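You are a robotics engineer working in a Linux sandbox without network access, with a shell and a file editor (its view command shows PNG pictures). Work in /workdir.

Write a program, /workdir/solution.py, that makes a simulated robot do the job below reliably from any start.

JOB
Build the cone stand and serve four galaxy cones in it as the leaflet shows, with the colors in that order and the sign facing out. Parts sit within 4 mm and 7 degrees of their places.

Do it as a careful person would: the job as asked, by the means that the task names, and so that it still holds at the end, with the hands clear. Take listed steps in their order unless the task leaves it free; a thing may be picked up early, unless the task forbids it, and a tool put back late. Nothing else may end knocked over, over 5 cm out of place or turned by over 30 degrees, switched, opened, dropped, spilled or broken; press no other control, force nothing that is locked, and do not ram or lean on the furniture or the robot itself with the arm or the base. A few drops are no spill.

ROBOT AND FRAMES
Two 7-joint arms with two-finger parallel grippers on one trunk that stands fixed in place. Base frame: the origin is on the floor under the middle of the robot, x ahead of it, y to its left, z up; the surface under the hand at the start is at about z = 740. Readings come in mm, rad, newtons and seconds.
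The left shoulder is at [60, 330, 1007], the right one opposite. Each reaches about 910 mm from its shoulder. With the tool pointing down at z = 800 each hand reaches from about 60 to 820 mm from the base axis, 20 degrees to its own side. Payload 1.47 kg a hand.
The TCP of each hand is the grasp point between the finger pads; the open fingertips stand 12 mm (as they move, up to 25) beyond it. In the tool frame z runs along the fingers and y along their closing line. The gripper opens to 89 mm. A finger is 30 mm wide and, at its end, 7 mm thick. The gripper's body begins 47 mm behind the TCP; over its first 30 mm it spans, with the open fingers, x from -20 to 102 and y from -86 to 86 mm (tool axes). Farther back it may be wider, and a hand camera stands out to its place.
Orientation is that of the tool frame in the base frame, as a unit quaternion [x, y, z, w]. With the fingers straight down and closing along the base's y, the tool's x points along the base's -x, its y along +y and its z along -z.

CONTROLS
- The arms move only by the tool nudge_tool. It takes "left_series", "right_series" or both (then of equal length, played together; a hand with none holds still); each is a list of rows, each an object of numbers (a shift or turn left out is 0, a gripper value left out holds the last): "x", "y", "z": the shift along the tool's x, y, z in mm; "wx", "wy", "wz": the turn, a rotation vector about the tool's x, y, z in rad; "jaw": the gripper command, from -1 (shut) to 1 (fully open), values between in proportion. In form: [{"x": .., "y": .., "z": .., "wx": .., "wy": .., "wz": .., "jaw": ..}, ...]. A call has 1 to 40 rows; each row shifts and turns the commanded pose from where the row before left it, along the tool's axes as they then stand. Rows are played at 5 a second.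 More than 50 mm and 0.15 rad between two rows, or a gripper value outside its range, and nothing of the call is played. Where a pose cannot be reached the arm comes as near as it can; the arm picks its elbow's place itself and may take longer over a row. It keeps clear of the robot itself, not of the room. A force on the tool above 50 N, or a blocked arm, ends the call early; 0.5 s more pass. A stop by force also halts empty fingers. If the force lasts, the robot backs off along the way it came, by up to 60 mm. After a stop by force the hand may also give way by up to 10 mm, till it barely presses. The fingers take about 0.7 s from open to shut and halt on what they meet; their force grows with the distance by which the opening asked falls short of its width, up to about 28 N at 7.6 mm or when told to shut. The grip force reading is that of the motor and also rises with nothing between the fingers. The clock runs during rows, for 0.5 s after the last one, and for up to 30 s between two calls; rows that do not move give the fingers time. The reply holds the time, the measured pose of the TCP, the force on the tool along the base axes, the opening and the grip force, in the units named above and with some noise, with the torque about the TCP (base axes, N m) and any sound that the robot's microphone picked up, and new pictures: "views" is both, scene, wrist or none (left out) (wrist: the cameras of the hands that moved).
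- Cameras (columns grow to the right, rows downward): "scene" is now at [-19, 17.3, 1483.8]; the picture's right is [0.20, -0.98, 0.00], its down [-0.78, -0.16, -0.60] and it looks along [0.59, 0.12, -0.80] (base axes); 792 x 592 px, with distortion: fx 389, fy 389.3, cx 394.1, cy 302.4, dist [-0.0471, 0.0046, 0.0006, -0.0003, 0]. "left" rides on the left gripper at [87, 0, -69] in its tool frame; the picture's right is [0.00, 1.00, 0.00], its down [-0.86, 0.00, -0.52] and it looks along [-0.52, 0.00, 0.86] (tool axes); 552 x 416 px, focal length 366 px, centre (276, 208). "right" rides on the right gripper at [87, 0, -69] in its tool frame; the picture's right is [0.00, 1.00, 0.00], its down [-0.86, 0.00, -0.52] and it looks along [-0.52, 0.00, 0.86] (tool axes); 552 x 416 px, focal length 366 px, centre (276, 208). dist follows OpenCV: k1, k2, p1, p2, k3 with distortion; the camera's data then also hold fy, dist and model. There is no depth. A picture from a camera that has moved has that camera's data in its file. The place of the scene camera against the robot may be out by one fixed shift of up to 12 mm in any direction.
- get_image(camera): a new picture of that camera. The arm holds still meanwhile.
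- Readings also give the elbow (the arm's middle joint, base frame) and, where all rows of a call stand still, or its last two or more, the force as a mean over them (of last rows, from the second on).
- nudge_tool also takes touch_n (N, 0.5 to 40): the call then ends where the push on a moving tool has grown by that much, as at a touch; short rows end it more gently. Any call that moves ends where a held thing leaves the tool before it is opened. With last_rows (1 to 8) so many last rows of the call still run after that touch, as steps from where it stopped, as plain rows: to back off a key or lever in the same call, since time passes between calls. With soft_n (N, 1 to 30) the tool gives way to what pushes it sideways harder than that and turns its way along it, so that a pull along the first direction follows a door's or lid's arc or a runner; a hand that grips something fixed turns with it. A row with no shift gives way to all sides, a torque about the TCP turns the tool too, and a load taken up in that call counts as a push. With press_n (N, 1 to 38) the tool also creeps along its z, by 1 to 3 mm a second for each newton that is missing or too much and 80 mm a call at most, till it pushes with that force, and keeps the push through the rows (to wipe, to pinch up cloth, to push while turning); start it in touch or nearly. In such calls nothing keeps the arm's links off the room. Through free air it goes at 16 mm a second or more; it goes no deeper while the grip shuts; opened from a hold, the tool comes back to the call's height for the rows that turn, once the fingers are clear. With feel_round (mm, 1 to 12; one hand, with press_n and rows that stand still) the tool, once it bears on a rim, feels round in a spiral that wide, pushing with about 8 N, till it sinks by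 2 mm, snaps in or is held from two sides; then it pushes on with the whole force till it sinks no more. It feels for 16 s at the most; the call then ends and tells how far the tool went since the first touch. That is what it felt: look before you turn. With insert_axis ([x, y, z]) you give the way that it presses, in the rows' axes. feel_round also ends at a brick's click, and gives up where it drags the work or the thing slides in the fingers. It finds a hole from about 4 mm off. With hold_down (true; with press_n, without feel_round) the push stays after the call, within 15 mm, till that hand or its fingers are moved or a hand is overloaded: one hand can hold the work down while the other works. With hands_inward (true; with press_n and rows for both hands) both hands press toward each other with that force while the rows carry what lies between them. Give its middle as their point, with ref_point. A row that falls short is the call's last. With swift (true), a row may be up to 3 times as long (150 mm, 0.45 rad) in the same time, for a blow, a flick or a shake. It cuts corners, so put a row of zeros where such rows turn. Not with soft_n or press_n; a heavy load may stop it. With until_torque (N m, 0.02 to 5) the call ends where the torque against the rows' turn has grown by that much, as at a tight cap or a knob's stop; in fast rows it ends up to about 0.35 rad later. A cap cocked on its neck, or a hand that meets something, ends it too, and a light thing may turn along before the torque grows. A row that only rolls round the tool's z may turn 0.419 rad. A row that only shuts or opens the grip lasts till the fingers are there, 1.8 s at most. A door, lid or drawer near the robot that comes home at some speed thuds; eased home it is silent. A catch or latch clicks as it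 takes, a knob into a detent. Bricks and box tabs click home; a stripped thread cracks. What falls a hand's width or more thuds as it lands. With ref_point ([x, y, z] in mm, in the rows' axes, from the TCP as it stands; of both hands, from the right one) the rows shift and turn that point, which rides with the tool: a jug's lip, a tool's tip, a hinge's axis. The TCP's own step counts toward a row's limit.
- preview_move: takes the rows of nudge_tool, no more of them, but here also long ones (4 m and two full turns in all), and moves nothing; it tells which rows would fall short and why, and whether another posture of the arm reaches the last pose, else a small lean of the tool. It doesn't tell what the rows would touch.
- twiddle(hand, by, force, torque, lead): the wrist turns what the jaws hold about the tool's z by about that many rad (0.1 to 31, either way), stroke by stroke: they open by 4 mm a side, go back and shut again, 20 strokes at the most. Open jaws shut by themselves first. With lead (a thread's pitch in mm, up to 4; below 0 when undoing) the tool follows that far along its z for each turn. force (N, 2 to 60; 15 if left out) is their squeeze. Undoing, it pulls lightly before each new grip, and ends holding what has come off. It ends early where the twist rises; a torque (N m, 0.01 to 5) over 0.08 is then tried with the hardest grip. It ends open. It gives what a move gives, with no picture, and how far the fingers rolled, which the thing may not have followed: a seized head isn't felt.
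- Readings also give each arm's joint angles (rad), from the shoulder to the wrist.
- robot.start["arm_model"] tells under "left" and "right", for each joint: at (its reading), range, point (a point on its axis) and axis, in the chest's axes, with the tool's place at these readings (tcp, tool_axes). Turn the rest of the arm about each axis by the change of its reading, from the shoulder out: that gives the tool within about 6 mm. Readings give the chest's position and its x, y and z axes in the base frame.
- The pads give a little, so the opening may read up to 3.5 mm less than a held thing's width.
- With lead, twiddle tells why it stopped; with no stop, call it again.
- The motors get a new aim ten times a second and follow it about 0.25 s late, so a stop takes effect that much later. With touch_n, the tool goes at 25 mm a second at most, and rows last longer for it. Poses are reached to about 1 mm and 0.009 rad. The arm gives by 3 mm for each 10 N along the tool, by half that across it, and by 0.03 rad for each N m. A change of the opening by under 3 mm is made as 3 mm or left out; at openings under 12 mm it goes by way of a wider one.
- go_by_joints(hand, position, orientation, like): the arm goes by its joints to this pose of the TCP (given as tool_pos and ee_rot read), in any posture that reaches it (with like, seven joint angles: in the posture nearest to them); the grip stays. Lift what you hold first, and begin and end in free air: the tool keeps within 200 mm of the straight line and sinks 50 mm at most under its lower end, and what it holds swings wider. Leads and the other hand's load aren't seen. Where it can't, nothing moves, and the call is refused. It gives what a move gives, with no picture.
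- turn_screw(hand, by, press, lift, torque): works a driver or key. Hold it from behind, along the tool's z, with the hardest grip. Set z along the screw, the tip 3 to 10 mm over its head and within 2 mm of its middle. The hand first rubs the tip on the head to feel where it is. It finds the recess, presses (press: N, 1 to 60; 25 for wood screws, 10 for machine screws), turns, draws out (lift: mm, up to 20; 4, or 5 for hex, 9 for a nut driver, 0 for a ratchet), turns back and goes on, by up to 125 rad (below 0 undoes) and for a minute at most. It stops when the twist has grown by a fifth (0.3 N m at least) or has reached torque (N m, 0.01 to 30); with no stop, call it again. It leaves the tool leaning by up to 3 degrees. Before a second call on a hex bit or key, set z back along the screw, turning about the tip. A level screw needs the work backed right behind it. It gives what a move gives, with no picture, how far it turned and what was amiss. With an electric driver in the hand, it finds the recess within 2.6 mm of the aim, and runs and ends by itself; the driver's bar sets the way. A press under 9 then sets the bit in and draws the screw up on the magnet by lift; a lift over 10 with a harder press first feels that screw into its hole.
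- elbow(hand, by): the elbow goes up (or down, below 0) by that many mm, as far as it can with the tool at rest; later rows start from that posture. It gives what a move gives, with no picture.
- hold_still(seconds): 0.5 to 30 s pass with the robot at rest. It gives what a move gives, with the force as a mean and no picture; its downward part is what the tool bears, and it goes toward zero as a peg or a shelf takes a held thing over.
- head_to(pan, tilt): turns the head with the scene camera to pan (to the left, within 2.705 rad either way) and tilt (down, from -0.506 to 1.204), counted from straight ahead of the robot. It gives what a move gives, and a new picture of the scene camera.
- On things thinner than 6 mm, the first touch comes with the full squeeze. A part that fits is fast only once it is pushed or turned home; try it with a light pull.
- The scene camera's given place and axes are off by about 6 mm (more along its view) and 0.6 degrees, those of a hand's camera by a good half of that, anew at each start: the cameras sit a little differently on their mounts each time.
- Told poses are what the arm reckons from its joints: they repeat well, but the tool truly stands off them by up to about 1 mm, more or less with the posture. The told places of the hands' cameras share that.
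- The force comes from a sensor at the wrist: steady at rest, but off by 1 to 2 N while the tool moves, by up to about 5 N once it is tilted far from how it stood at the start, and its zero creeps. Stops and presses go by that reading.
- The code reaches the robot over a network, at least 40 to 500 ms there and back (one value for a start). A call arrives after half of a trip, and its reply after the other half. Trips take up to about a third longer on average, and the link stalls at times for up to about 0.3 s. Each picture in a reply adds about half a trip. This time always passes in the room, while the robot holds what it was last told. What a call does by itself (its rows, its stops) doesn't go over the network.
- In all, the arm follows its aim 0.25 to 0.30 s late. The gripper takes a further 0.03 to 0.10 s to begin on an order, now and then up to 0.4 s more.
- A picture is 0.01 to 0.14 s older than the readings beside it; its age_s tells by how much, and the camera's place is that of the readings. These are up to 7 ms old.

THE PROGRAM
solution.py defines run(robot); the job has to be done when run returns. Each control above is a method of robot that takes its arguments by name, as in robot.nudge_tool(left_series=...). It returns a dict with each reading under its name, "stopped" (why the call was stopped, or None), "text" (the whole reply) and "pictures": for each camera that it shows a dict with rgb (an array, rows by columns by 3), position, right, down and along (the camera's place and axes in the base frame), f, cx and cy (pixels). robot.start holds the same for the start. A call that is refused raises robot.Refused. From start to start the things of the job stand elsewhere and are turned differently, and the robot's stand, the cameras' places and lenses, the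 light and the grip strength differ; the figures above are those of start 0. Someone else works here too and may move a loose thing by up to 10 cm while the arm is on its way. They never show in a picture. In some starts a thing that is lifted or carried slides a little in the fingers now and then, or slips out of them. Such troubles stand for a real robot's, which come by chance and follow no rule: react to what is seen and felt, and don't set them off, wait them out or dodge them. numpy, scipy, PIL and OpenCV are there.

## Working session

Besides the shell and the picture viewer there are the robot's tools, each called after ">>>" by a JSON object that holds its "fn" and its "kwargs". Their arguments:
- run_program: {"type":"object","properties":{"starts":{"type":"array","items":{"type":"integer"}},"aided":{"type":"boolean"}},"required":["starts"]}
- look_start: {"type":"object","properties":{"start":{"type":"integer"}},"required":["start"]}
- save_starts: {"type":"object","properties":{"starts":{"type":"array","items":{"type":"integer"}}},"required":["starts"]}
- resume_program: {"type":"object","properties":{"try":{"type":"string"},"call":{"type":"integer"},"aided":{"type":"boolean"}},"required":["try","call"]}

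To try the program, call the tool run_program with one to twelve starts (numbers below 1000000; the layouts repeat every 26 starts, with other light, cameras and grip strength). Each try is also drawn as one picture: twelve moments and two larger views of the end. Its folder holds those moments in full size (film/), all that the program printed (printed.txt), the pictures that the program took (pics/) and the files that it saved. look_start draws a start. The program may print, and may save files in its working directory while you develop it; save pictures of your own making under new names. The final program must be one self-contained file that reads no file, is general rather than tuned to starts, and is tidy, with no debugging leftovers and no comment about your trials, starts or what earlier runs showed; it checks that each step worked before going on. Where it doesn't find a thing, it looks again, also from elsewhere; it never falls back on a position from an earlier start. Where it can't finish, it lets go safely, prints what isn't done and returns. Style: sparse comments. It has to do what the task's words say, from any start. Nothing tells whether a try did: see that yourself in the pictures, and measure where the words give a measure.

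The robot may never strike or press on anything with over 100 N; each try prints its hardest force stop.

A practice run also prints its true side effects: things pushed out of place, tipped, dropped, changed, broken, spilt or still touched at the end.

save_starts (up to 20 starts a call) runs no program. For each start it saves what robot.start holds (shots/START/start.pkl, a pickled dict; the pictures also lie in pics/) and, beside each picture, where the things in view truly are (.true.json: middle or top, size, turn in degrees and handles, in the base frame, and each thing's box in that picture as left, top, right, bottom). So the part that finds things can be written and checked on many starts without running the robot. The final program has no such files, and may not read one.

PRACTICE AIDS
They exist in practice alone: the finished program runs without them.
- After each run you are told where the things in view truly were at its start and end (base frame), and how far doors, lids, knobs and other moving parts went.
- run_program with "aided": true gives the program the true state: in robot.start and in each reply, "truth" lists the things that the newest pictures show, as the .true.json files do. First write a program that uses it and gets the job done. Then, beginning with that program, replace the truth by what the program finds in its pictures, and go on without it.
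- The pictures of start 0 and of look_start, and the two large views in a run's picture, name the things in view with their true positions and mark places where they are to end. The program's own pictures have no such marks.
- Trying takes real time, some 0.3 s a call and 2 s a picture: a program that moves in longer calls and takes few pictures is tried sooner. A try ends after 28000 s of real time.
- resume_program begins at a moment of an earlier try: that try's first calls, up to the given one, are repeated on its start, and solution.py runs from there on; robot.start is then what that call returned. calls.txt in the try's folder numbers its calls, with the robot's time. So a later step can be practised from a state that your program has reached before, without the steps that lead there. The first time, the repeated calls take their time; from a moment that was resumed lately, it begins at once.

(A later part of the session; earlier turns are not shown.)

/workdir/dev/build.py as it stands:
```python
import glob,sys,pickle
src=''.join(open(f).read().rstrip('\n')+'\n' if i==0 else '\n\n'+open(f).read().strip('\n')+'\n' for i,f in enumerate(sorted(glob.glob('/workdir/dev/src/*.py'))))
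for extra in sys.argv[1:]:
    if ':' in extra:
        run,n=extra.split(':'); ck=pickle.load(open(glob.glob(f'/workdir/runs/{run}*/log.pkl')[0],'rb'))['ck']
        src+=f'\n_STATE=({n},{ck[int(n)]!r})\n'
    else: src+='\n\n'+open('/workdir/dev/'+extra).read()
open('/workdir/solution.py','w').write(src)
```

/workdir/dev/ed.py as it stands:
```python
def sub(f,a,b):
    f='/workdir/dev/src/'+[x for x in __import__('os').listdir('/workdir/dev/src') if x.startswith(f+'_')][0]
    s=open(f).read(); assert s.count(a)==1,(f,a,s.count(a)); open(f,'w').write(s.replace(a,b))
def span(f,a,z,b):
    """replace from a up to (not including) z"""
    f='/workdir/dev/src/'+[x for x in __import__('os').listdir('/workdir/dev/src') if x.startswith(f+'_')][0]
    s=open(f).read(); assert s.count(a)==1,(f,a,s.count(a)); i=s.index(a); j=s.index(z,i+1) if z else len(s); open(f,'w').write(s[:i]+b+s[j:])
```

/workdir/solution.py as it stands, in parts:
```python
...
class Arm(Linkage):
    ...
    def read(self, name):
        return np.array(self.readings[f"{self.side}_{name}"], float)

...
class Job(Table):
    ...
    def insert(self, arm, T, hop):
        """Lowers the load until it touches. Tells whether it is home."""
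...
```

```bash
cd /workdir/dev; cat src/h_job.py
```

```text
# ---------------------------------------------------------------- the job

# Offsets at which a part is tried if it doesn't go straight in, and how coarse they are for each kind.
HOPS = np.array([(x, y, 0) for x, y in [(0, 0), (1, 0), (-1, 0), (2, 0), (-2, 0), (0.5, 0.9), (-0.5, -0.9), (-0.5, 0.9),
                                        (0.5, -0.9), (1.5, 0.9), (-1.5, -0.9), (-1.5, 0.9), (1.5, -0.9), (0, 1.8),
                                        (0, -1.8), (3, 0), (-3, 0)]])
HOP_SIZE = {"sign": 1.3, "pillar": 1.0, "rail": 1.3, "cone": 4.0, "ball": 2.0, "wafer": 1.5}

# A part that stops no higher than this above its seat has gone in.
SLACK = {"sign": 6, "pillar": 4.5, "rail": 3, "cone": 5, "ball": 4.5, "wafer": 12}

MOST_STEPS, MOST_IN_VAIN = 80, 16


class Job(Table):
    arm = board_home = None

    def stand(self):
        """The base and what sits fast on it."""
        return [self.the("base"), *filter(None, [self.sitter("rail", 0)])]

    def on_stand(self, part):
        return self.the("base").gap(np.r_[part.p[:2], TABLE + 9]) < 10

    # ------------------------------------------------------------ taking

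    def renew(self, thing, views, hiding=()):
        """Corrects a thing's pose from close views. Tells whether they bear it out."""
        found, score = self.refit(thing, views, hiding)
        if score is not None and score < (0.88 if thing.kind == "sign" else 0.65) and thing.kind in SEATS:
            found, score = max((found, score), tumble(found, views, [*self.but(thing), *hiding]), key=score_of)
        note("renew", thing, found, score)
        if score and score > LIKELY:
            self.correct(thing, found.T)
        return score is None or score > LIKELY

    def face_view(self, arm, thing):
        """A view of the sign's face, since views along the fingers show only its edge. None for other things."""
        return self.look_from(arm, viewpoints(arm, thing, self.things, 220, 1)) if thing.kind == "sign" else []

    def approach(self, arm, thing, hold, width, play=LEAST_PLAY):
        """Comes up to a thing with open fingers, and makes sure of its pose on the way."""
        plays = spaced(play, min(GRIPS[thing.kind].play, OPEN - width), 3)
        room = hand_room(np.array([thing.T @ hold] * len(plays)), width + plays, self.but(thing), 4)
        self.arm = arm
        planned, views = thing.T, self.face_view(self.use(arm), thing)
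        arm.open_to(width + plays[room >= min(room[0], 4) - 0.3].max())
        arm.travel(thing.T @ hold @ shift(z=-LOOKS[0]), self.things)
        for back in LOOKS:
            arm.reach(thing.T @ hold @ shift(z=-back), 8)
            views.append(arm.look())
            if not self.renew(thing, views):
                self.forget(thing)
                raise Trouble(f"the {thing} is no longer where it was")
            if angle(thing.T[:3, :3].T, planned[:3, :3].T).max() > 20 or distance(thing.T, planned) > 25:
                raise NoWay(f"the {thing} lies otherwise than it seemed")

    def grip(self, arm, thing, T, width):
        try:
            arm.reach(T, 5, touch_n=7)
            x, _, z = carry(inverse(T) @ thing.T, thing.model.skin).T
            if fingertip(width) - z[np.abs(x) < 15].min(initial=np.inf) < 10:
                # A thin thing is taken as low as its support allows.
                arm.open_to(width + LEAST_PLAY)
                arm.slide(moved(T, UP * -8), 1.3, touch_n=3)
                arm.slide(moved(arm.T, UP * 2))
                note("low", arm.T[2, 3] - T[2, 3])
            if thing.kind in PINCH:
                arm.nip(width, PINCH[thing.kind])
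            else:
                arm.open_to(0)
            note("gripped", thing, float(arm.read("grip_force")), arm.asked, arm.gap, width)
            if abs(arm.gap - width + 2) > 5 or arm.gap < arm.asked + 1:
                raise Trouble(f"the grip on the {thing} failed")
        except Trouble:
            self.back_out(arm, width + LEAST_PLAY + 2)
            raise

    def take(self, taking):
        arm, part, hold, width = taking.arm, taking.part, taking.spin @ taking.hold, taking.width
        others = self.but(part)
        arm.failed_grips.append(part.T @ hold)
        self.approach(arm, part, hold, width, taking.play)
        T, held = part.T @ hold, part.at(part.T @ taking.spin)
        way = way_out(arm, T, held, width, others)
        if way is None or hand_room(T, arm.gap, others) < -0.5:
            raise NoWay(f"the {part} has to be taken another way")
        self.grip(arm, part, T, width)
        arm.load, arm.source = held.at(inverse(arm.T) @ held.T), held.T
        self.things.remove(part)
        arm.load_view = arm.look()
        for T in way:
            arm.reach(T, 5, touch_n=20, rough=True)
        self.weigh_up(arm, arm.look())
        arm.failed_grips.pop()

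    def drag(self, board, goal):
        """Slides the cone board over the table by its rack."""
        arm, grips, others = self.nearest(board), GRIPS[board.kind], self.but(board)
        cost = grips.cost + sum(awkwardness(arm, T @ grips.T, grips.width, LEAST_PLAY, others) for T in (board.T, goal))
        if cost.min() == np.inf:
            raise Trouble(f"no hand can get at the {board}")
        hold, width = grips.T[cost.argmin()], grips.width[cost.argmin()]
        self.approach(arm, board, hold, width)
        self.grip(arm, board, board.T @ hold, width)
        before = arm.T
        try:
            arm.reach(goal @ inverse(board.T) @ before, 4, rough=True, touch_n=25)
        finally:
            after = arm.T @ inverse(before) @ board.T
            board.T = frame(UP, after[:3, 0], [*after[:2, 3], TABLE])
            views = self.back_out(arm, OPEN, LOOKS[1:] + LOOKS[:1])
        self.renew(board, views)

    def back_out(self, arm, gap, looks=()):
        """Opens the fingers and draws them back, with views on the way."""
        arm.load, start, views = None, arm.T, []
        arm.open_to(min(gap, OPEN))
        for back in looks or LOOKS[1:]:
            arm.slide(start @ shift(z=-back), 7)
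            views += [arm.look()] if looks else []
        return views

    def weigh_up(self, arm, view):
        """Follows the load where it has slid or swung in the fingers since the last look."""
        before, hold = arm.load_view, arm.load.T
        if before.agrees(view, arm.load.at(before.tool @ hold)):
            note("still", arm.load.at(view.tool @ hold))
            return
        across = np.abs(hold[1, :3]) > 0.7
        upright = min(abs((seen_in.tool @ hold)[2, 2]) for seen_in in (before, view)) > 0.94
        spread = np.r_[(1.2, 1.2, 8) if upright else np.where(across, 0.7, 4), np.where(across, 5, 1)]
        downs = [unit(seen_in.tool[2, :3] * [-1, 0, -1]) for seen_in in (view, before)[:2 - upright]]

        def apparent(seen_in, guess):
            """The load's pose in the hand and its score, in which the edges that a slide would move count most."""
            found, share, count = fit(arm.load.at(seen_in.tool @ guess), [seen_in], spread, self.things, (12, 7, 4, 3, 2))
            if count:
                _, normals, offset, strength = match([found], seen_in, self.things, 3)
                level = np.abs(normals[:, 1]) > 0.7
                share = (share + np.sum(level * (np.abs(offset) < 1.5) * (strength > 0.15)) / (level.sum() + 2)) / 2
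            return inverse(seen_in.tool) @ found.T, share * min(count / 60, 1)

        (old, usual), pads = apparent(before, hold), shift(z=fingertip(arm.gap) - 10)
        best = apparent(view, old)
        for stage, (drops, swings, bar) in enumerate([(range(0, 26, 5), (-10, 0, 10), 0.96),
                                                      ((0, 8, 16), range(-96, 97, 12), 0.6), ((-6, 0, 6), (-8, 0, 8), 0.8)]):
            if best[1] < bar * usual:
                start = best[0] if stage == 2 else old
                fits = [apparent(view, shift(*drop * down) @ pads @ turn("y", swing) @ inverse(pads) @ start)
                        for down in downs for drop in drops for swing in swings]
                best = max([best, *[(T, 0.92 * share) for T, share in fits]], key=score_of)
        note("weigh", arm.load.at(view.tool @ hold), arm.load.at(view.tool @ best[0] @ inverse(old) @ hold), best[1])
        arm.load.T, arm.load_view = best[0] @ inverse(old) @ hold, view
        if best[1] < 0.5 * usual or angle(arm.load.axis, hold[:3, 2]) > 20:
            raise Trouble(f"the {arm.load} has swung in the hand")

    # ------------------------------------------------------------ putting

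    def bring(self, arm, goal, rise):
        """Carries the load to above a goal, turned whichever way suits the arm, and returns the view from there."""
        for _ in range(4):
            poses = putting(arm, arm.load.kind, goal, inverse(arm.load.T), arm.gap, self.things, rise)[0]
            arm.travel(moved(poses[:8], UP * rise), self.things)
            view, planned = arm.look(), arm.load.T
            self.weigh_up(arm, view)
            if distance(arm.load.T, planned) < 8 and angle(arm.load.axis, planned[:3, 2]) < 8:
                return view
        raise Trouble(f"the {arm.load} keeps sliding in the hand")

    @staticmethod
    def tool_for(arm, goal):
        """The tool's pose that puts the load at the goal with the least turn from the present one."""
        return arm.carried.alike(goal) @ inverse(arm.load.T)

    def sight(self, arm, view, kind, slot):
        """The pose of the seat below the load, as a view shows it."""
        base, *riders = self.stand()
        hiding = [*self.but(base, *riders), arm.carried]
        found, share, count = fit(base, [view], (1, 1, 0.01, 0.01, 0.01, 0.3), hiding, (5, 3, 2), riders)
        note("stand", base, found, share, count)
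        if count > 150 and share < 0.35:
            raise Trouble("the stand is no longer where it was")
        if count > 60 and share > SURE:
            self.correct(base, found.T)
        if kind == "wafer":
            self.sight_ball(arm, view, slot)
        return self.seat(kind, slot)

    def sight_ball(self, arm, view, slot):
        """Makes sure of the ball below a wafer, from one side if the fingers cover it."""
        ball = self.sitter("ball", slot)
        covered = self.refit(ball, [view], [arm.carried])[1] is None
        if covered:
            arm.travel(arm.T @ shift(y=[50, -50]), self.things)
            view = arm.look()
        if not self.renew(ball, [view], [arm.carried]) or not self.sitter("ball", slot):
            raise Trouble("the ball is no longer on its seat")
        if covered:
            self.bring(arm, self.seat("wafer", slot), DEPTH["wafer"] + HOVER)

    def put(self, arm, kind, slot):
        depth = DEPTH[kind]
        for hops in [HOPS[:3], HOPS[:9], np.vstack([HOPS[:1], HOPS[9:]])][:1 if kind == "ball" else 3]:
            view = self.bring(arm, self.seat(kind, slot), depth + HOVER)
            T = self.tool_for(arm, self.sight(arm, view, kind, slot))
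            arm.reach(moved(T, UP * (depth + 7)), 6)
            for hop in carry(turn("z", heading(T[:3, 1]) + 90), hops * HOP_SIZE[kind]):
                if self.insert(arm, T, hop):
                    return self.release(arm)
            arm.reach(moved(T, UP * (depth + HOVER)), 5, rough=True)
        raise Trouble(f"the {arm.load} doesn't go in")

    def insert(self, arm, T, hop):
        """Lowers the load until it touches. Tells whether it is home."""
        kind = arm.load.kind
        aim, near = moved(T, hop), 17 if kind == "cone" else DEPTH[kind] + 3
        if kind == "cone":
            # The tip swings about the hole in the rail.
            pivot = shift(*(T @ arm.load.T @ [0, 0, 15, 1])[:3])
            aim = pivot @ twist(np.r_[0, 0, 0, hop[1], -hop[0], 0] / 72) @ inverse(pivot) @ T
        stopped = arm.slide(moved(aim, UP * near), 4, touch_n=4)
        stopped = stopped or arm.slide(moved(aim, UP * -5), 1.3, touch_n=4)
        short = arm.T[2, 3] - aim[2, 3]
        note("insert", kind, hop[:2], short, bool(stopped), arm.read("force"))
        if short < SLACK[kind]:
            return True
        arm.slide(moved(arm.T, UP * max(near - short, 4)), 3)
        return False

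    def release(self, arm):
        """Lets go, and sees whether the part stayed."""
        part = arm.carried
        self.things.append(part)
        views = self.back_out(arm, arm.gap + 10, LOOKS[::-1]) + self.face_view(arm, part)
        if not self.renew(part, views):
            self.forget(part)
            raise Trouble(f"the {part} didn't stay where it was put")

    def resting_place(self, arm, seat):
        """A free place on the table for the load, if possible one from which it can be taken to its seat. Failing
        any, the place that it came from."""
        load, hold = arm.load, inverse(arm.load.T)
        spots = grid(range(360, 720, 30), np.arange(-420, self.the("cone board").p[1], 30), [TABLE + 5])
        room = np.min([thing.gap(spots) for thing in self.things], 0) - load.model.radius
        cost = np.maximum(70 - room, 0) / 8 + sum(np.abs(np.linalg.norm(spots - other.shoulder, axis=1) - 600)
                                                  for other in self.arms) / 150
        best = np.inf, arm.source
        for _ in range(4):
            spot = spots[cost.argmin()]
            cost[np.linalg.norm(spots - spot, axis=1) < 90] = np.inf
            for T, there in laid(load.kind):
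                rest = shift(*spot[:2]) @ T
                there += putting(arm, load.kind, rest, hold, arm.gap, self.things, HOVER)[1].min(initial=np.inf)
                if there < best[0] and clearance(carry(rest, load.model.shell) + 9 * UP, self.things).min() > 5:
                    back = best_taking(self.arms, load.at(rest), self.things, seat, min(best[0] - there, 30))
                    best = min(best, (there + (back.cost if back else 40), rest), key=lambda pair: pair[0])
            if best[0] < 22:
                break
        note("rest", best[0])
        return best[1]

    def lay_down(self, arm, seat):
        rest = self.resting_place(arm, seat)
        self.bring(arm, rest, HOVER)
        T = self.tool_for(arm, rest)
        arm.reach(moved(T, UP * 8), 5, rough=True, touch_n=4)
        arm.slide(moved(T, UP * -3), 1.5, touch_n=3)
        self.release(arm)

    # ------------------------------------------------------------ the steps

    def advance(self):
        """Seats one part of the first step that isn't done, or brings one nearer."""
        kind = self.open_seats()[0][0]
        slots = [slot for name, slot in self.open_seats() if name == kind]
        seated = [self.sitter(kind, slot, (30, 30, 30)) for slot in range(len(SEATS[kind]))]
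        pairs = [(seated[slot], slot) for slot in slots if seated[slot]] or [
            (part, self.order.index(part.colour) if part.colour else slots[0])
            for part in self.all(kind) if part not in seated]
        pairs.sort(key=lambda pair: (not self.on_stand(pair[0]), np.linalg.norm(self.nearest(pair[0]).shoulder - pair[0].p)))
        for part in self.but(*self.seated(), *self.all(kind, *FIXTURES)):
            if self.on_stand(part) or any(self.blocks(part, kind, slot) for slot in slots):
                return self.relay([(part, 0)])
        for part, slot in pairs:
            taking = best_taking(self.arms, part, self.but(part), self.seat(kind, slot))
            if taking:
                note("plan", part, slot, True, taking.cost, taking.arm.side, taking.width)
                self.take(taking)
                return self.put(taking.arm, kind, slot)
        return self.relay(pairs)

    def blocks(self, part, kind, slot):
        """Whether a part lies in the way of another one down to its seat."""
        column = carry(moved(self.seat(kind, slot), UP * [[0], [30], [60]]), MODELS[kind].shell)
        return part.gap(column).min() < 2

    def relay(self, pairs):
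        """Brings one of some parts to a place from which it can be taken to its seat."""
        for part, slot in pairs:
            taking = best_taking(self.arms, part, self.but(part))
            if self.make_room(part, taking.cost - 5 if taking else np.inf):
                return None
            if taking:
                note("plan", part, slot, False, taking.cost, taking.arm.side, taking.width)
                self.take(taking)
                return self.lay_down(taking.arm, self.seat(part.kind, slot))
        return self.dislodge(pairs[0][0])

    def dislodge(self, part):
        """Looks closely at a part that no hand can take, and pushes it to where there is more room."""
        before = part.T
        self.take_stock(self.look_at(part, 240, 3))
        if part not in self.things or distance(before, part.T) > 3:
            return
        shove = min((shove for arm in self.arms for shove in shoves(arm, part, self.but(part), self.top)),
                    key=lambda shove: shove.cost, default=None)
        if not shove:
            raise Stuck(f"no hand can get at the {part}")
        note("shove", part, shove.cost, shove.way, shove.length, shove.pressed)
        arm = self.arm = self.use(shove.arm)
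        arm.open_to(0)
        arm.travel(shove.start @ shift(z=-LOOKS[0]), self.things)
        blocked = arm.slide(shove.start, 5, touch_n=4)
        if shove.pressed:
            arm.slide(moved(arm.T, UP * -25), 2, touch_n=3)
            arm.slide(moved(arm.T, shove.way * shove.length), 3, press_n=4, insert_axis=(-arm.T[2, :3]).tolist())
        elif not blocked:
            arm.slide(moved(arm.T, shove.way * shove.length), 4, touch_n=4)
        part.T = moved(part.T, (arm.T - shove.start)[:3, 3] * [1, 1, 0])
        self.forget(part)
        arm.slide(moved(arm.T, 4 * (UP if shove.pressed else -shove.way)), 4)
        self.back_out(arm, 0, LOOKS[:1])

    def free_way(self, board, goal):
        """Whether the board can slide to a goal without meeting anything that stands clear of it now."""
        others = [thing for thing in self.but(board) if board.gap(carry(thing.T, thing.model.shell)).min() > 3]
        skin = board.model.skin[board.model.skin[:, 2] > 4][::5]
        return clearance(carry(between(board.T, goal, 15), skin), others).min() > 2

    def make_room(self, part, limit):
        """Draws the cone board back if that lets a hand take the part at a cost below the limit."""
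        board = self.the("cone board")
        if self.board_home is None and part.kind == "cone" and self.sitter("rail", 0):
            for way in (110, 80, 50):
                goal = moved(board.T, -way * board.T[:3, 0] * np.sign(board.T[0, 0]))
                things = [*self.but(part, board), board.at(goal)]
                if self.free_way(board, goal) and best_taking(self.arms, part, things, limit=limit):
                    note("drag", way, limit)
                    self.board_home = board.T
                    self.drag(board, goal)
                    self.take_stock(self.look_at(part, 260, 2))
                    return True
        return False

    def tidy(self):
        """Puts the cone board back."""
        board = self.the("cone board")
        if distance(board.T, self.board_home) > 10:
            self.drag(board, self.board_home)
        self.board_home = None

    def recover(self):
        """Frees the hand in use, and looks round the place where things went wrong."""
        spot = Thing("ball", shift(*(self.forgotten[-1].T if self.forgotten else self.arm.T)[:2, 3], TABLE + 30))
        if self.arm.load:
            self.lay_down(self.use(self.arm), self.seat(self.arm.load.kind, 0))
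        self.take_stock(self.look_at(spot, 360, 3))

    def inspect(self):
        """Looks the whole stand over."""
        base = self.the("base")
        self.take_stock([view for x in (-70, 70)
                         for view in self.look_at(Thing("ball", base.T @ shift(x, ROW_Y, 125)), 300, 2)])

    def build(self):
        inspected, troubled, left = False, False, []
        for _ in range(MOST_STEPS):
            note("step")
            left.append(len(self.open_seats()))
            if len(left) > MOST_IN_VAIN and np.diff(left)[-MOST_IN_VAIN:].min() >= 0:
                break
            try:
                if troubled or self.missing():
                    self.recover()
                    troubled = False
                elif self.board_home is not None and all(kind != "cone" for kind, _ in self.open_seats()):
                    self.tidy()
                elif self.open_seats():
                    inspected = False
                    self.advance()
                elif not inspected:
                    self.inspect()
                    inspected = True
                else:
                    return self.use(None)
            except Trouble as trouble:
                print(trouble)
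                note("trouble", trouble)
                troubled = troubled or not isinstance(trouble, NoWay)
        raise Stuck("too much has gone wrong")

    def give_up(self, reason):
        """Puts down what is held, takes the hands away and tells what is left to do."""
        print(f"The job is not finished: {reason}.")
        for arm in self.arms:
            with contextlib.suppress(Trouble, Stuck):
                if arm.load:
                    self.lay_down(arm, None)
            with contextlib.suppress(Trouble):
                if arm.load:
                    arm.slide(moved(arm.T, UP * (TABLE - arm.T[2, 3])), 4, touch_n=4)
                    self.back_out(arm, arm.gap + 8)
                arm.travel(PARKED[arm.side], self.things)
        left = self.open_seats()
        print("Not in place:", ", ".join(f"{kind} {slot + 1}" for kind, slot in left) or "nothing that was seen")


def note(*what):
    pass


def run(robot):
    job = Job(robot)
    try:
        job.survey()
        job.build()
    except Exception as reason:
        job.give_up(reason)
    else:
        print("The stand is built and the four cones are served.")
```

```bash
cd /workdir/dev; grep -h "Error" /tmp/f1.txt /tmp/f2.txt | cut -c1-60 | sort | uniq -c; grep -h "^04" /tmp/f1.txt /tmp/f2.txt | awk '{print $3}' | sort | uniq -c; cat src/g_table.py; sed -n 80,135p src/d_search.py
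```

```text
     19 ValueError: operands could not be broadcast together with re
     19 0
# ---------------------------------------------------------------- the table

def pointing(x, y, z, azimuth=0, tilt=0):
    """The tool pointing down, or tilted outward, with its camera toward the azimuth."""
    return shift(x, y, z) @ turn("z", azimuth) @ turn("y", -tilt) @ turn("x", 180)


def apart(things):
    """The things without those that are at the place of an earlier one."""
    return [thing for i, thing in enumerate(things) if all(distance(thing.T, other.T) > 30 for other in things[:i])]


def looking_down(x, y, azimuth):
    return shift(x, y, TABLE + 430) @ turn("z", azimuth - 90) @ turn("x", 180) @ inverse(CAMERA)


PARKED = {"left": pointing(260, 640, 1100, 60), "right": pointing(260, -640, 1100, -60)}
SWEEP = {"left": [(380, 540, 15), (580, 660, 15), (800, 620, 10), (800, 430, 0), (620, 400, 0), (640, 170, 0),
                  (380, 250, 0)],
         "right": [(400, -330, 0), (600, -340, 0), (810, -300, 0), (780, -130, 10), (610, -50, 15), (380, -40, 15)]}
SWEEP_SHIFTS = ((0, 0, 0), (-70, -60, 30))
COUNTS = {"leaflet": 1, "base": 1, "rail": 1, "cone board": 1, "topping board": 1, "sign": 1, "wafer": 4, "ball": 4,
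          "cone": 4, "pillar": 2}
# Where the parts go on the base, in the leaflet's order.
SEATS = {"sign": [shift(0, SLOT_Y, 25)], "pillar": [shift(x, ROW_Y, 42) for x in PILLAR_X],
         "rail": [shift(0, ROW_Y, 79)],
         **{kind: [shift(x, ROW_Y, z) for x in CONE_X] for kind, z in [("cone", 56.5), ("ball", 127.5), ("wafer", 162.5)]}}
PLACES = [(kind, slot) for kind in SEATS for slot in range(len(SEATS[kind]))]
# How far a seated part may seem to be off: sideways, in height and in lean. One that isn't home stands much higher.
LEEWAY = {"sign": (5, 3, 7), "rail": (5, 3, 1.1), "wafer": (11, 12, 14)}
STANDS_ON = {"rail": "pillar", "ball": "cone"}
HOLDERS = {"sign": ("topping board", [shift(146, -15, 32) @ turn("z", -90)]),
           "wafer": ("topping board", [shift(x, -48, 43.5) for x in WAFER_X]),
           "pillar": ("topping board", [shift(x, -48, 51) for x in BLOCK_X]),
           "cone": ("cone board", [shift(x, 50, 63) for x in RACK_X])}
LOOK_ALIKES = {"ball": ["sign"], "cone": ["ball", "cone board", "rail"], "topping board": ["ball"], "rail": ["base"],
               "wafer": ["sign", "cone"], "sign": ["ball", "topping board"], "pillar": ["base", *SEATS]}
SURE, LIKELY = 0.5, 0.35


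class Table:
    """What is known of the things on the table, and the looking that keeps it true."""

    def __init__(self, robot):
        readings = dict(robot.start)
        self.robot, self.arms = robot, [Arm(robot, side, readings) for side in HANDS]
        self.things, self.maybe, self.forgotten = [], [], []
        self.top, self.order, self.begun = None, [None] * 4, False

    def all(self, *kinds):
        return [thing for thing in self.things if thing.kind in kinds]

    def the(self, kind):
        return self.all(kind)[0]

    def but(self, *things):
        return [thing for thing in self.things if thing not in things]

    def forget(self, thing):
        self.things.remove(thing)
        self.forgotten.append(thing)

    def missing(self):
        return [kind for kind, count in COUNTS.items() if len(self.all(kind)) < count]

    def seat(self, kind, slot):
        """Where a part belongs. A wafer's seat is in its ball, wherever that leans."""
        seat = self.the("base").T @ SEATS[kind][slot]
        ball = self.sitter("ball", slot) if kind == "wafer" else None
        return moved(seat, (ball.p + 22 * ball.axis - seat[:3, 3]) * [1, 1, 0]) if ball else seat

    def seats(self, kind):
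        return [self.seat(*place) for place in PLACES if place[0] == kind and self.all("base")]

    def sitter(self, kind, slot, leeway=None):
        """The part that sits on a seat, if one does."""
        seat = self.seat(kind, slot)
        for part in self.all(kind):
            off, lean = part.p - seat[:3, 3], angle(part.axis, seat[:3, 2])
            lean = min(lean, 180 - lean) if kind in TWO_ENDED else lean
            if kind == "sign":
                lean = max(lean, angle(part.T[:3, 0], seat[:3, 0]))
            near = np.less([np.hypot(*off[:2]), abs(off[2]), lean], leeway or LEEWAY.get(kind, (8, 5.5, 12)))
            if near.all() and part.colour in (None, self.order[slot]):
                return part
        return None

    def seated(self):
        """The parts that are in place."""
        return {self.sitter(*place) for place in PLACES if self.all("base")} - {None}

    def open_seats(self):
        return [place for place in PLACES if not (self.all("base") and self.sitter(*place))]

    def covered(self):
        """The seated parts that bear another one, which hides them."""
        seated = self.seated()
        return [part for part in seated if any(
            STANDS_ON.get(other.kind) == part.kind and (other.kind == "rail" or distance(other.T, part.T) < 85)
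            for other in seated)]

    def refit(self, thing, views, hiding=()):
        """A known thing as the views show it, and its score. Near a seat, the fit starts from there as well."""
        starts = [(thing.at(thing.alike(seat)), 1.5, 0.1) for seat in self.seats(thing.kind) if distance(seat, thing.T) < 30]
        others = [*self.but(thing), *hiding]
        fits = [(rate(guess, views, others, spread_of(guess, slack), reaches=(14, 9, 6, 4, 3, 2)), favour)
                for guess, slack, favour in [(thing, 3.0, 0), *starts]]
        return max(fits, key=lambda pair: score_of(pair[0]) + pair[1])[0]

    def correct(self, thing, T):
        """Sets a thing's pose. The base takes along what sits on it."""
        for part in self.seated() if thing.kind == "base" else ():
            part.T = T @ inverse(thing.T) @ part.T
        thing.T = T

    def use(self, arm):
        """Unwinds the arms, and takes the other hand out of the way."""
        for other in self.arms:
            if other.wound:
                other.unwind(pointing(440, other.shoulder[1], 1100, tilt=20), self.things)
            if other is not arm and distance(other.T, PARKED[other.side]) > 20:
                other.travel(PARKED[other.side], self.things)
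        return arm

    def look_from(self, arm, poses):
        self.use(arm).open_to(OPEN)
        views = []
        for T in poses:
            with contextlib.suppress(NoWay):
                arm.travel(T, self.things)
                views.append(arm.look())
        return views

    def nearest(self, thing):
        return min(self.arms, key=lambda arm: np.linalg.norm(arm.shoulder - thing.p))

    def look_at(self, target, reach, count):
        """Views of a thing or a place with the hand that is nearer to it."""
        arm = self.nearest(target)
        return self.look_from(arm, viewpoints(arm, target, self.things, reach, count))

    def sweep(self, aside=(0, 0, 0)):
        return [view for arm in self.arms
                for view in self.look_from(arm, [looking_down(*spot) for spot in np.add(SWEEP[arm.side], aside)])]

    def survey(self):
        """Looks the whole table over, and measures each hand camera's place against the base."""
        for arm in self.arms:
            arm.swing(PARKED[arm.side])
        scene = View(self.robot.get_image(camera="scene")["pictures"]["scene"], np.eye(4))
        views = []
        for aside in SWEEP_SHIFTS:
            views += self.sweep(aside)
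            self.top = table_top(views)
            self.things = search("leaflet", [scene] + views, [], 1, self.top[self.top[:, 0] > 600])
            bases = search("base", views, self.things, 1, self.top)
            if self.things and bases:
                break
        else:
            raise Stuck("the leaflet or the base could not be found")
        guesses = bases[0], bases[0].at(bases[0].T @ FLIP)
        base = max((rate(guess, views, self.things, spread_of(guess)) for guess in guesses), key=score_of)[0]
        self.things.append(base)
        for arm in self.arms[::-1]:
            views += self.look_from(arm, viewpoints(arm, base, self.things, 340, 4, (10, 25, 40)))
            own = [view for view in views if view.side == arm.side]
            arm.mount, base.T = calibrate(base, own)
            for view in own:
                view.remount(arm.mount)
        self.take_stock(views)
        self.order, self.begun = self.read_leaflet(views), True

    def read_leaflet(self, views):
        """The order of the colours in the leaflet's view from above, from left to right as seen from the sign."""
        leaflet = self.the("leaflet")
        for tolerance in (0.8, 1.2):
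            readings = []
            for dx, dy in grid(range(-12, 13, 3), range(-9, 10, 3)):
                dots = [tints_on(leaflet, carry(PAGE, ring(6, 1, 8, x + dx, 52 + dy)), views, []) for x in LEAFLET_DOTS]
                if all(len(dot) for dot in dots):
                    readings.append(name_colours([np.median(dot, 0) for dot in dots]))
            order, miss = min(readings, key=lambda reading: reading[1], default=(None, np.inf))
            note("leaflet", order, miss)
            if miss < tolerance:
                return order
            views = self.look_at(Thing("ball", leaflet.T @ PAGE @ shift(np.mean(LEAFLET_DOTS), 52, 25)), 280, 3)
        raise Stuck("the colours in the leaflet could not be read")

    def homes(self, kind):
        """The places made for a kind of thing: those in its holder, and its seats."""
        holder, places = HOLDERS.get(kind, (None, []))
        return [board.T @ place for board in self.all(holder) for place in places] + self.seats(kind)

    def guesses(self, kind, views):
        """Where a thing of this kind may be: where it was, in a place made for it, or wherever the colours suggest."""
        poses = [thing.T for thing in self.forgotten if thing.kind == kind] + self.homes(kind)
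        if kind == "cone board":
            under = [frame(UP, rail.T[:3, 0], [*rail.p[:2], TABLE]) for rail in self.all("rail")]
            return [Thing(kind, T) for T in poses + [T @ way @ shift(y=52) for T in under for way in (np.eye(4), FLIP)]]
        lacking = COUNTS[kind] - len(self.all(kind))
        ways = {"base": [np.eye(4), FLIP], "rail": [shift(x) for x in (0, -68, 68)],
                "topping board": [way @ shift(x) for way in (np.eye(4), shift(-20, 40) @ FLIP @ shift(20, -40))
                                  for x in range(-32, 33, 16)]}.get(kind, [np.eye(4)])
        count = 1 if MODELS[kind].radius > 100 else 4 + 5 * lacking
        spots = self.top if kind in FIXTURES else ledges(self.top, self.all("rail", *FIXTURES[1:]))
        found = [thing for masked in [LOOK_ALIKES.get(kind, []), []][:1 + self.begun]
                 for thing in search(kind, views, self.all("leaflet", kind, *masked), count, spots)]
        return [Thing(kind, T) for T in poses] + [thing.at(thing.T @ way) for thing in found for way in ways]

    def riders(self, thing):
        """What is fixed to a thing, and helps to tell its pose."""
        if thing.kind == "topping board":
            return [Thing(kind, thing.T @ place) for kind in ("sign", "wafer") for place in HOLDERS[kind][1]
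                    if all(distance(part.T, thing.T @ place) < 10 for part in self.all(kind)[:1])]
        return []

    def oddness(self, thing, views):
        """How much less a find is to be trusted for the way it lies."""
        if not self.begun or thing.kind in FIXTURES or any(distance(T, thing.T) < 8 for T in self.homes(thing.kind)):
            return 0.0
        plain = thing.kind != "wafer" or striping(thing.T[None], views, [view.free for view in views])[0] > 0.2
        return 0.25 if plain and rests(thing, self.things) else 0.5

    def seek(self, kind, views, caution):
        """Adds the things of a kind that the views show and that aren't known yet."""
        rated = [rate(guess, close_to(guess, views) or views, self.things, spread_of(guess), self.riders(guess))
                 for guess in self.guesses(kind, views)]
        if self.begun and kind in SEATS:
            likeliest = apart([thing for thing, _ in sorted(filter(score_of, rated), key=score_of, reverse=True)])[:3]
            rated += [tumble(thing, close_to(thing, views), self.things) for thing in likeliest]
        rated = [(thing, score, self.oddness(thing, views)) for thing, score in rated if score and score > SURE / 2]
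        for thing, score, odd in sorted(rated, key=lambda find: find[2] - find[1]):
            inside = carry(thing.T, thing.model.core)
            clash = [other for other in self.all(kind, *SOLID) if np.mean(other.gap(inside) < -1) > 0.15]
            if len(self.all(kind)) < COUNTS[kind] and (kind in FLAT or not clash):
                shown = len(tints_on(thing, thing.model.core, close_to(thing, views), self.things)) / len(inside)
                note("seek", thing, odd, shown, score)
                (self.things if score > SURE + caution * odd and shown > 1.2 else self.maybe).append(thing)

    def account(self, views, caution):
        """Brings what is known into line with the views."""
        self.maybe = []
        for thing in self.but(*self.covered()):
            found, score = self.refit(thing, close_to(thing, views))
            note("check", thing, found, score)
            if score is not None and score < LIKELY:
                self.forget(thing)
            elif score_of((found, score)) > SURE:
                self.correct(thing, found.T)
        for kind in self.missing():
            self.seek(kind, views, caution)
        balls = self.all("ball")
        seen = [tints_on(ball, ball.model.core, views, self.but(ball)) for ball in balls]
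        tints = [np.median(own, 0) if len(own) > 40 * bool(ball.colour) else [*COLOURS.get(ball.colour, (0, 0)), 0]
                 for ball, own in zip(balls, seen)]
        for ball, name in zip(balls, name_colours(tints)[0] if balls else ()):
            ball.colour = name

    def take_stock(self, views):
        """Accounts for every thing. What the views don't show is looked for from near by, and all over the table."""
        def closer():
            unsure = [thing for thing in self.forgotten[-2:] + self.maybe if thing.kind in self.missing()]
            return [view for thing in apart(unsure)[:3] for view in self.look_at(thing, 240, 2)]

        fresh = views
        for caution, more in [(1, closer), (1, self.sweep), (1, closer), (0.6, lambda: self.sweep(SWEEP_SHIFTS[1])),
                              (0.6, closer), (0.2, list)]:
            if fresh or caution < 1:
                self.account(views, caution)
            if not self.missing():
                self.forgotten = []
                return
            fresh = more()
            views = views + fresh
        raise Stuck(f"a {self.missing()[0]} could not be found")
    tops = [spots]
    for thing in things:
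        for box in thing.model.solids:
            above = spots + UP * (thing.p[2] + box.high[2] - TABLE).round()
            tops.append(above[box.gap(carry(inverse(thing.T), above + UP * (TABLE - 1))) < 0])
    tops = np.vstack(tops)
    return tops[clearance(tops + UP * (TABLE + 1.5), things) > 0]


def search(kind, views, ignored, count, spots):
    """The likeliest poses of a kind of thing at some places on or over the table, best first."""
    ways, model = resting(kind), MODELS[kind]
    masks = [view.without(ignored) for view in views]
    spots = spots[(spots[:, :2] % (5 if model.radius < 70 else 10) == 0).all(1)]
    poses = []
    for level in np.unique(ways[:, 2, 3].round()):
        uvs = [view.project(spots + [0, 0, level]) for view in views]
        seen = [view.pick(mask, uv) for view, mask, uv in zip(views, masks, uvs)]
        votes = sum(w * (view.pick(view.cue("stripes" if kind == "wafer" else model.cue), uv) > 0)
                    for view, w, uv in zip(views, seen, uvs))
        seeds = spots[votes > 0.3 * sum(seen)]
        poses.append((pose(p=seeds)[:, None] @ ways[ways[:, 2, 3].round() == level]).reshape(-1, 4, 4))
    poses = np.concatenate(poses)
    if kind == "wafer":
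        scores = np.concatenate([striping(part, views, masks)
                                 for part in np.split(poses, range(9000, len(poses), 9000))]) if len(poses) else []
    else:
        scores = likeness(model, poses, views, masks)
    found = []
    while len(found) < count and len(poses) and scores.max() > 0.2:
        found.append(Thing(kind, poses[scores.argmax()]))
        ends = np.array([[model.radius, 0, 0], [0, 0, model.radius]])[int(kind not in FLAT)]
        apart = np.linalg.norm((poses - found[-1].T)[:, :3] @ np.array([[*ends, 1], [*-ends, 1]]).T, axis=1).max(1)
        poses, scores = poses[apart > 0.45 * model.radius], scores[apart > 0.45 * model.radius]
    return found


def spread_of(thing, slack=6.0):
    """How far a fit may move a resting thing along and about its own axes."""
    if thing.kind in FIXTURES:
        return np.r_[slack, slack, 0.01, 0.01, 0.01, slack / 3]
    upward = np.abs(thing.T[2, :3]) > 0.7
    lean = {"ball": 14, "cone": 5, "wafer": 4 if upward[2] else 12, "sign": 3}.get(thing.kind, 1.5)
    turns = np.where(upward, slack / 2 if thing.kind in FLAT else 2 * slack, lean if slack > 2 else min(lean / 2, 2.5))
    height = 1 if thing.kind == "sign" else min(slack, 5)
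    return np.r_[np.where(upward, height, slack), turns[:2], turns[2] if thing.kind in FLAT else 1e-3]


def tints_on(thing, points, views, others, cue=None):
    """What the views show at those of some points of a thing that aren't hidden: tints, or a cue's values."""
    points, seen = carry(thing.T, points), [np.zeros(0 if cue else (0, 3))]
    for view in views:
        uv = view.project(points)
        shown = view.pick(view.free, uv) > 0
        if shown.any():
            shown[shown] = ~view.hidden(points[shown], others)
```

```bash
cd /workdir/dev; export OMP_NUM_THREADS=1 OPENBLAS_NUM_THREADS=1; cp -r src src_bak11; cat > /tmp/e1.py <<'EOF'
import sys
sys.path.insert(0,'/workdir/dev')
from ed import *
sub('g', "            if fresh or caution < 1:\n", "            if fresh or (views and caution < 1):\n")
EOF
python3 /tmp/e1.py; python3 build.py h.py; python3 -c "import ast;ast.parse(open('/workdir/solution.py').read())"; wc -l /workdir/solution.py
```

```text
2139 /workdir/solution.py
```

>>> {"fn": "run_program", "kwargs": {"starts": [279,284,285,291,293], "aided": true}}

```text
start 279: the program ran to its end; ended at 1330 s after 847 calls; force stops 0; side effects: none; picture: runs/048_start279/film.png
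truly, at the start (base frame, mm): cone stand base middle [497.0, 248.0, 749.0], turned 173.0 degrees; galaxy sign middle [766.0, -228.0, 772.0], turned -99.0 degrees; stand pillar middle [498.0, 13.0, 782.0], turned 25.0 degrees; stand pillar middle [513.0, 69.0, 782.0], turned 21.0 degrees; holed rail middle [701.0, 421.0, 764.0], turned 0.0 degrees; waffle cone middle [622.0, 568.0, 763.0], turned 135.0 degrees; blue ice cream ball middle [624.0, 85.0, 762.0], turned 110.0 degrees; wafer roll middle [582.0, -234.0, 783.0], turned -99.0 degrees; waffle cone middle [764.0, 236.0, 754.0], turned -124.0 degrees; pink ice cream ball middle [684.0, -28.0, 762.0], turned -179.0 degrees; wafer roll middle [618.0, -239.0, 783.0], turned -99.0 degrees; waffle cone middle [429.0, 525.0, 754.0], turned 23.0 degrees; black ice cream ball middle [718.0, 122.0, 762.0], turned -1.0 degrees; wafer roll middle [653.0, -244.0, 783.0], turned -99.0 degrees; waffle cone middle [759.0, 574.0, 754.0], turned 97.0 degrees; purple ice cream ball middle [460.0, -259.0, 767.0], turned 139.0 degrees
truly, at the end (base frame, mm): cone stand base middle [497.0, 248.0, 749.0], turned 173.0 degrees; galaxy sign middle [502.0, 290.0, 774.0], turned 173.0 degrees; stand pillar middle [349.0, 253.0, 791.0], turned 48.0 degrees; stand pillar middle [642.0, 217.0, 791.0], turned 44.0 degrees; holed rail middle [496.0, 235.0, 828.0], turned -7.0 degrees; waffle cone middle [529.0, 231.0, 805.0], turned -162.0 degrees; blue ice cream ball middle [601.0, 222.0, 877.0], turned -156.0 degrees; wafer roll middle [602.0, 223.0, 912.0], turned -125.0 degrees; waffle cone middle [462.0, 239.0, 805.0], turned 116.0 degrees; pink ice cream ball middle [529.0, 232.0, 877.0], turned 95.0 degrees; wafer roll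 middle [530.0, 233.0, 912.0], turned -26.0 degrees; waffle cone middle [597.0, 222.0, 806.0], turned 150.0 degrees; black ice cream ball middle [460.0, 239.0, 877.0], turned -23.0 degrees; wafer roll middle [460.0, 239.0, 912.0], turned -25.0 degrees; waffle cone middle [395.0, 247.0, 806.0], turned -175.0 degrees; purple ice cream ball middle [397.0, 248.0, 877.0], turned -5.0 degrees
The stand is built and the four cones are served.

start 284: the program ran to its end; ended at 1170 s after 705 calls; force stops 0; side effects: none; picture: runs/048_start284/film.png
truly, at the start (base frame, mm): cone stand base middle [647.0, 120.0, 749.0], turned -91.0 degrees; galaxy sign middle [797.0, -165.0, 772.0], turned -90.0 degrees; stand pillar middle [404.0, -255.0, 782.0], turned -22.0 degrees; stand pillar middle [528.0, 54.0, 782.0], turned -178.0 degrees; holed rail middle [682.0, 436.0, 764.0], turned 1.0 degrees; waffle cone middle [437.0, 486.0, 754.0], turned -28.0 degrees; blue ice cream ball middle [586.0, -262.0, 762.0], turned 131.0 degrees; wafer roll middle [616.0, -198.0, 783.0], turned -90.0 degrees; waffle cone middle [419.0, 267.0, 754.0], turned -148.0 degrees; pink ice cream ball middle [419.0, -173.0, 762.0], turned -60.0 degrees; wafer roll middle [652.0, -198.0, 783.0], turned -90.0 degrees; waffle cone middle [706.0, 344.0, 754.0], turned -107.0 degrees; black ice cream ball middle [736.0, -110.0, 771.0], turned 50.0 degrees; wafer roll middle [688.0, -198.0, 783.0], turned -90.0 degrees; waffle cone middle [687.0, 596.0, 761.0], turned 152.0 degrees; purple ice cream ball middle [424.0, 45.0, 762.0], turned 11.0 degrees
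truly, at the end (base frame, mm): cone stand base middle [647.0, 120.0, 749.0], turned -91.0 degrees; galaxy sign middle [606.0, 121.0, 774.0], turned -91.0 degrees; stand pillar middle [663.0, 269.0, 791.0], turned 27.0 degrees; stand pillar middle [660.0, -27.0, 791.0], turned -169.0 degrees; holed rail middle [662.0, 121.0, 828.0], turned -90.0 degrees; waffle cone middle [662.0, 155.0, 805.0], turned 10.0 degrees; blue ice cream ball middle [662.0, 221.0, 877.0], turned 86.0 degrees; wafer roll middle [663.0, 219.0, 912.0], turned -86.0 degrees; waffle cone middle [662.0, 222.0, 805.0], turned 30.0 degrees; pink ice cream ball middle [660.0, 157.0, 877.0], turned 45.0 degrees; wafer roll middle [660.0, 156.0, 912.0], turned -121.0 degrees; waffle cone middle [662.0, 86.0, 805.0], turned 130.0 degrees; black ice cream ball middle [664.0, 84.0, 877.0], turned 129.0 degrees; wafer roll middle [665.0, 84.0, 912.0], turned -51.0 degrees; waffle cone middle [661.0, 18.0, 805.0], turned 144.0 degrees; purple ice cream ball middle [663.0, 17.0, 877.0], turned 21.0 degrees
The stand is built and the four cones are served.

start 285: the program ran to its end; ended at 886 s after 308 calls; force stops 0; side effects: cone roll2 broken; picture: runs/048_start285/film.png
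truly, at the start (base frame, mm): cone stand base middle [621.0, 285.0, 749.0], turned 173.0 degrees; galaxy sign middle [847.0, -65.0, 772.0], turned -90.0 degrees; stand pillar middle [456.0, 132.0, 782.0], turned -48.0 degrees; stand pillar middle [705.0, 170.0, 782.0], turned 168.0 degrees; holed rail middle [630.0, 456.0, 764.0], turned -4.0 degrees; waffle cone middle [499.0, 656.0, 754.0], turned 88.0 degrees; blue ice cream ball middle [584.0, 151.0, 762.0], turned 169.0 degrees; wafer roll middle [666.0, -98.0, 783.0], turned -90.0 degrees; waffle cone middle [429.0, 573.0, 761.0], turned -94.0 degrees; pink ice cream ball middle [518.0, 62.0, 762.0], turned -101.0 degrees; wafer roll middle [702.0, -98.0, 783.0], turned -90.0 degrees; waffle cone middle [808.0, 607.0, 754.0], turned -152.0 degrees; black ice cream ball middle [742.0, 103.0, 762.0], turned 128.0 degrees; wafer roll middle [738.0, -98.0, 783.0], turned -90.0 degrees; waffle cone middle [717.0, 626.0, 754.0], turned -132.0 degrees; purple ice cream ball middle [737.0, -161.0, 762.0], turned -174.0 degrees
truly, at the end (base frame, mm): cone stand base middle [621.0, 285.0, 749.0], turned 173.0 degrees; galaxy sign middle [927.0, -69.0, 752.0], turned -94.0 degrees; stand pillar middle [456.0, 132.0, 782.0], turned -48.0 degrees; stand pillar middle [705.0, 170.0, 782.0], turned 168.0 degrees; holed rail middle [630.0, 456.0, 764.0], turned -4.0 degrees; waffle cone middle [499.0, 656.0, 754.0], turned 88.0 degrees; blue ice cream ball middle [584.0, 151.0, 762.0], turned 169.0 degrees; wafer roll middle [712.0, -98.0, 783.0], turned -93.0 degrees; waffle cone middle [429.0, 573.0, 761.0], turned -94.0 degrees; pink ice cream ball middle [518.0, 62.0, 762.0], turned -101.0 degrees; wafer roll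 middle [748.0, -100.0, 783.0], turned -93.0 degrees; waffle cone middle [808.0, 607.0, 754.0], turned -152.0 degrees; black ice cream ball middle [742.0, 103.0, 762.0], turned 128.0 degrees; wafer roll middle [808.0, -41.0, 752.0], turned 76.0 degrees; waffle cone middle [717.0, 626.0, 754.0], turned -132.0 degrees; purple ice cream ball middle [738.0, -164.0, 762.0], turned -177.0 degrees
The job is not finished: no hand can get at the sign.
Not in place: sign 1, pillar 1, pillar 2, rail 1, cone 1, cone 2, cone 3, cone 4, ball 1, ball 2, ball 3, ball 4, wafer 1, wafer 2, wafer 3, wafer 4

start 291: the program ran to its end; ended at 1375 s after 750 calls; force stops 0; side effects: none; picture: runs/048_start291/film.png
truly, at the start (base frame, mm): cone stand base middle [450.0, 120.0, 749.0], turned -175.0 degrees; galaxy sign middle [797.0, -165.0, 772.0], turned -90.0 degrees; stand pillar middle [593.0, 5.0, 782.0], turned 86.0 degrees; stand pillar middle [494.0, -6.0, 782.0], turned -73.0 degrees; holed rail middle [651.0, 421.0, 764.0], turned 0.0 degrees; waffle cone middle [532.0, 595.0, 754.0], turned 114.0 degrees; blue ice cream ball middle [890.0, -202.0, 762.0], turned -159.0 degrees; wafer roll middle [616.0, -198.0, 783.0], turned -90.0 degrees; waffle cone middle [360.0, 377.0, 754.0], turned -79.0 degrees; pink ice cream ball middle [692.0, -264.0, 762.0], turned -7.0 degrees; wafer roll middle [652.0, -198.0, 783.0], turned -90.0 degrees; waffle cone middle [601.0, 323.0, 754.0], turned 16.0 degrees; black ice cream ball middle [721.0, -85.0, 771.0], turned 82.0 degrees; wafer roll middle [688.0, -198.0, 783.0], turned -90.0 degrees; waffle cone middle [745.0, 583.0, 754.0], turned 108.0 degrees; purple ice cream ball middle [638.0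, -101.0, 771.0], turned -105.0 degrees
truly, at the end (base frame, mm): cone stand base middle [450.0, 120.0, 749.0], turned -175.0 degrees; galaxy sign middle [447.0, 162.0, 774.0], turned -175.0 degrees; stand pillar middle [304.0, 93.0, 791.0], turned 72.0 degrees; holed rail middle [452.0, 106.0, 828.0], turned 5.0 degrees; waffle cone middle [419.0, 103.0, 805.0], turned 136.0 degrees; blue ice cream ball middle [556.0, 115.0, 877.0], turned 162.0 degrees; wafer roll middle [557.0, 116.0, 912.0], turned -31.0 degrees; waffle cone middle [554.0, 115.0, 805.0], turned -1.0 degrees; pink ice cream ball middle [488.0, 109.0, 877.0], turned -73.0 degrees; wafer roll middle [489.0, 108.0, 912.0], turned -60.0 degrees; waffle cone middle [486.0, 109.0, 805.0], turned 120.0 degrees; black ice cream ball middle [422.0, 103.0, 877.0], turned 87.0 degrees; wafer roll middle [423.0, 104.0, 912.0], turned -55.0 degrees; waffle cone middle [350.0, 97.0, 805.0], turned 100.0 degrees; purple ice cream ball middle [349.0, 99.0, 877.0], turned 40.0 degrees; wafer roll middle [349.0, 101.0, 912.0], turned -48.0 degrees
The stand is built and the four cones are served.

start 293: the program ran to its end; ended at 1111 s after 755 calls; force stops 0; side effects: none; picture: runs/048_start293/film.png
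truly, at the start (base frame, mm): cone stand base middle [445.0, 74.0, 749.0], turned -22.0 degrees; galaxy sign middle [797.0, -215.0, 772.0], turned -90.0 degrees; stand pillar middle [628.0, -178.0, 791.0], turned -155.0 degrees; stand pillar middle [741.0, -155.0, 791.0], turned -152.0 degrees; holed rail middle [651.0, 371.0, 764.0], turned 0.0 degrees; waffle cone middle [529.0, 524.0, 754.0], turned -99.0 degrees; blue ice cream ball middle [725.0, -314.0, 762.0], turned 174.0 degrees; wafer roll middle [616.0, -248.0, 783.0], turned -90.0 degrees; waffle cone middle [488.0, 271.0, 754.0], turned 3.0 degrees; pink ice cream ball middle [678.0, 96.0, 762.0], turned 35.0 degrees; wafer roll middle [652.0, -248.0, 783.0], turned -90.0 degrees; waffle cone middle [615.0, 267.0, 754.0], turned -102.0 degrees; black ice cream ball middle [892.0, -273.0, 762.0], turned 37.0 degrees; wafer roll middle [688.0, -248.0, 783.0], turned -90.0 degrees; waffle cone middle [454.0, 464.0, 762.0], turned -116.0 degrees; purple ice cream ball middle [541.0, -187.0, 771.0], turned 170.0 degrees
truly, at the end (base frame, mm): cone stand base middle [445.0, 74.0, 749.0], turned -22.0 degrees; galaxy sign middle [428.0, 36.0, 774.0], turned -22.0 degrees; stand pillar middle [313.0, 143.0, 791.0], turned 150.0 degrees; stand pillar middle [587.0, 31.0, 791.0], turned -106.0 degrees; holed rail middle [450.0, 88.0, 828.0], turned -22.0 degrees; waffle cone middle [482.0, 74.0, 805.0], turned 142.0 degrees; blue ice cream ball middle [355.0, 127.0, 877.0], turned -3.0 degrees; wafer roll middle [355.0, 127.0, 912.0], turned -46.0 degrees; waffle cone middle [418.0, 101.0, 805.0], turned -8.0 degrees; pink ice cream ball middle [416.0, 102.0, 877.0], turned 1.0 degrees; wafer roll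 middle [417.0, 103.0, 912.0], turned -53.0 degrees; waffle cone middle [545.0, 49.0, 806.0], turned 100.0 degrees; black ice cream ball middle [483.0, 71.0, 877.0], turned 52.0 degrees; wafer roll middle [483.0, 72.0, 912.0], turned -53.0 degrees; waffle cone middle [356.0, 127.0, 805.0], turned -23.0 degrees; purple ice cream ball middle [546.0, 46.0, 877.0], turned -149.0 degrees
The stand is built and the four cones are served.
```

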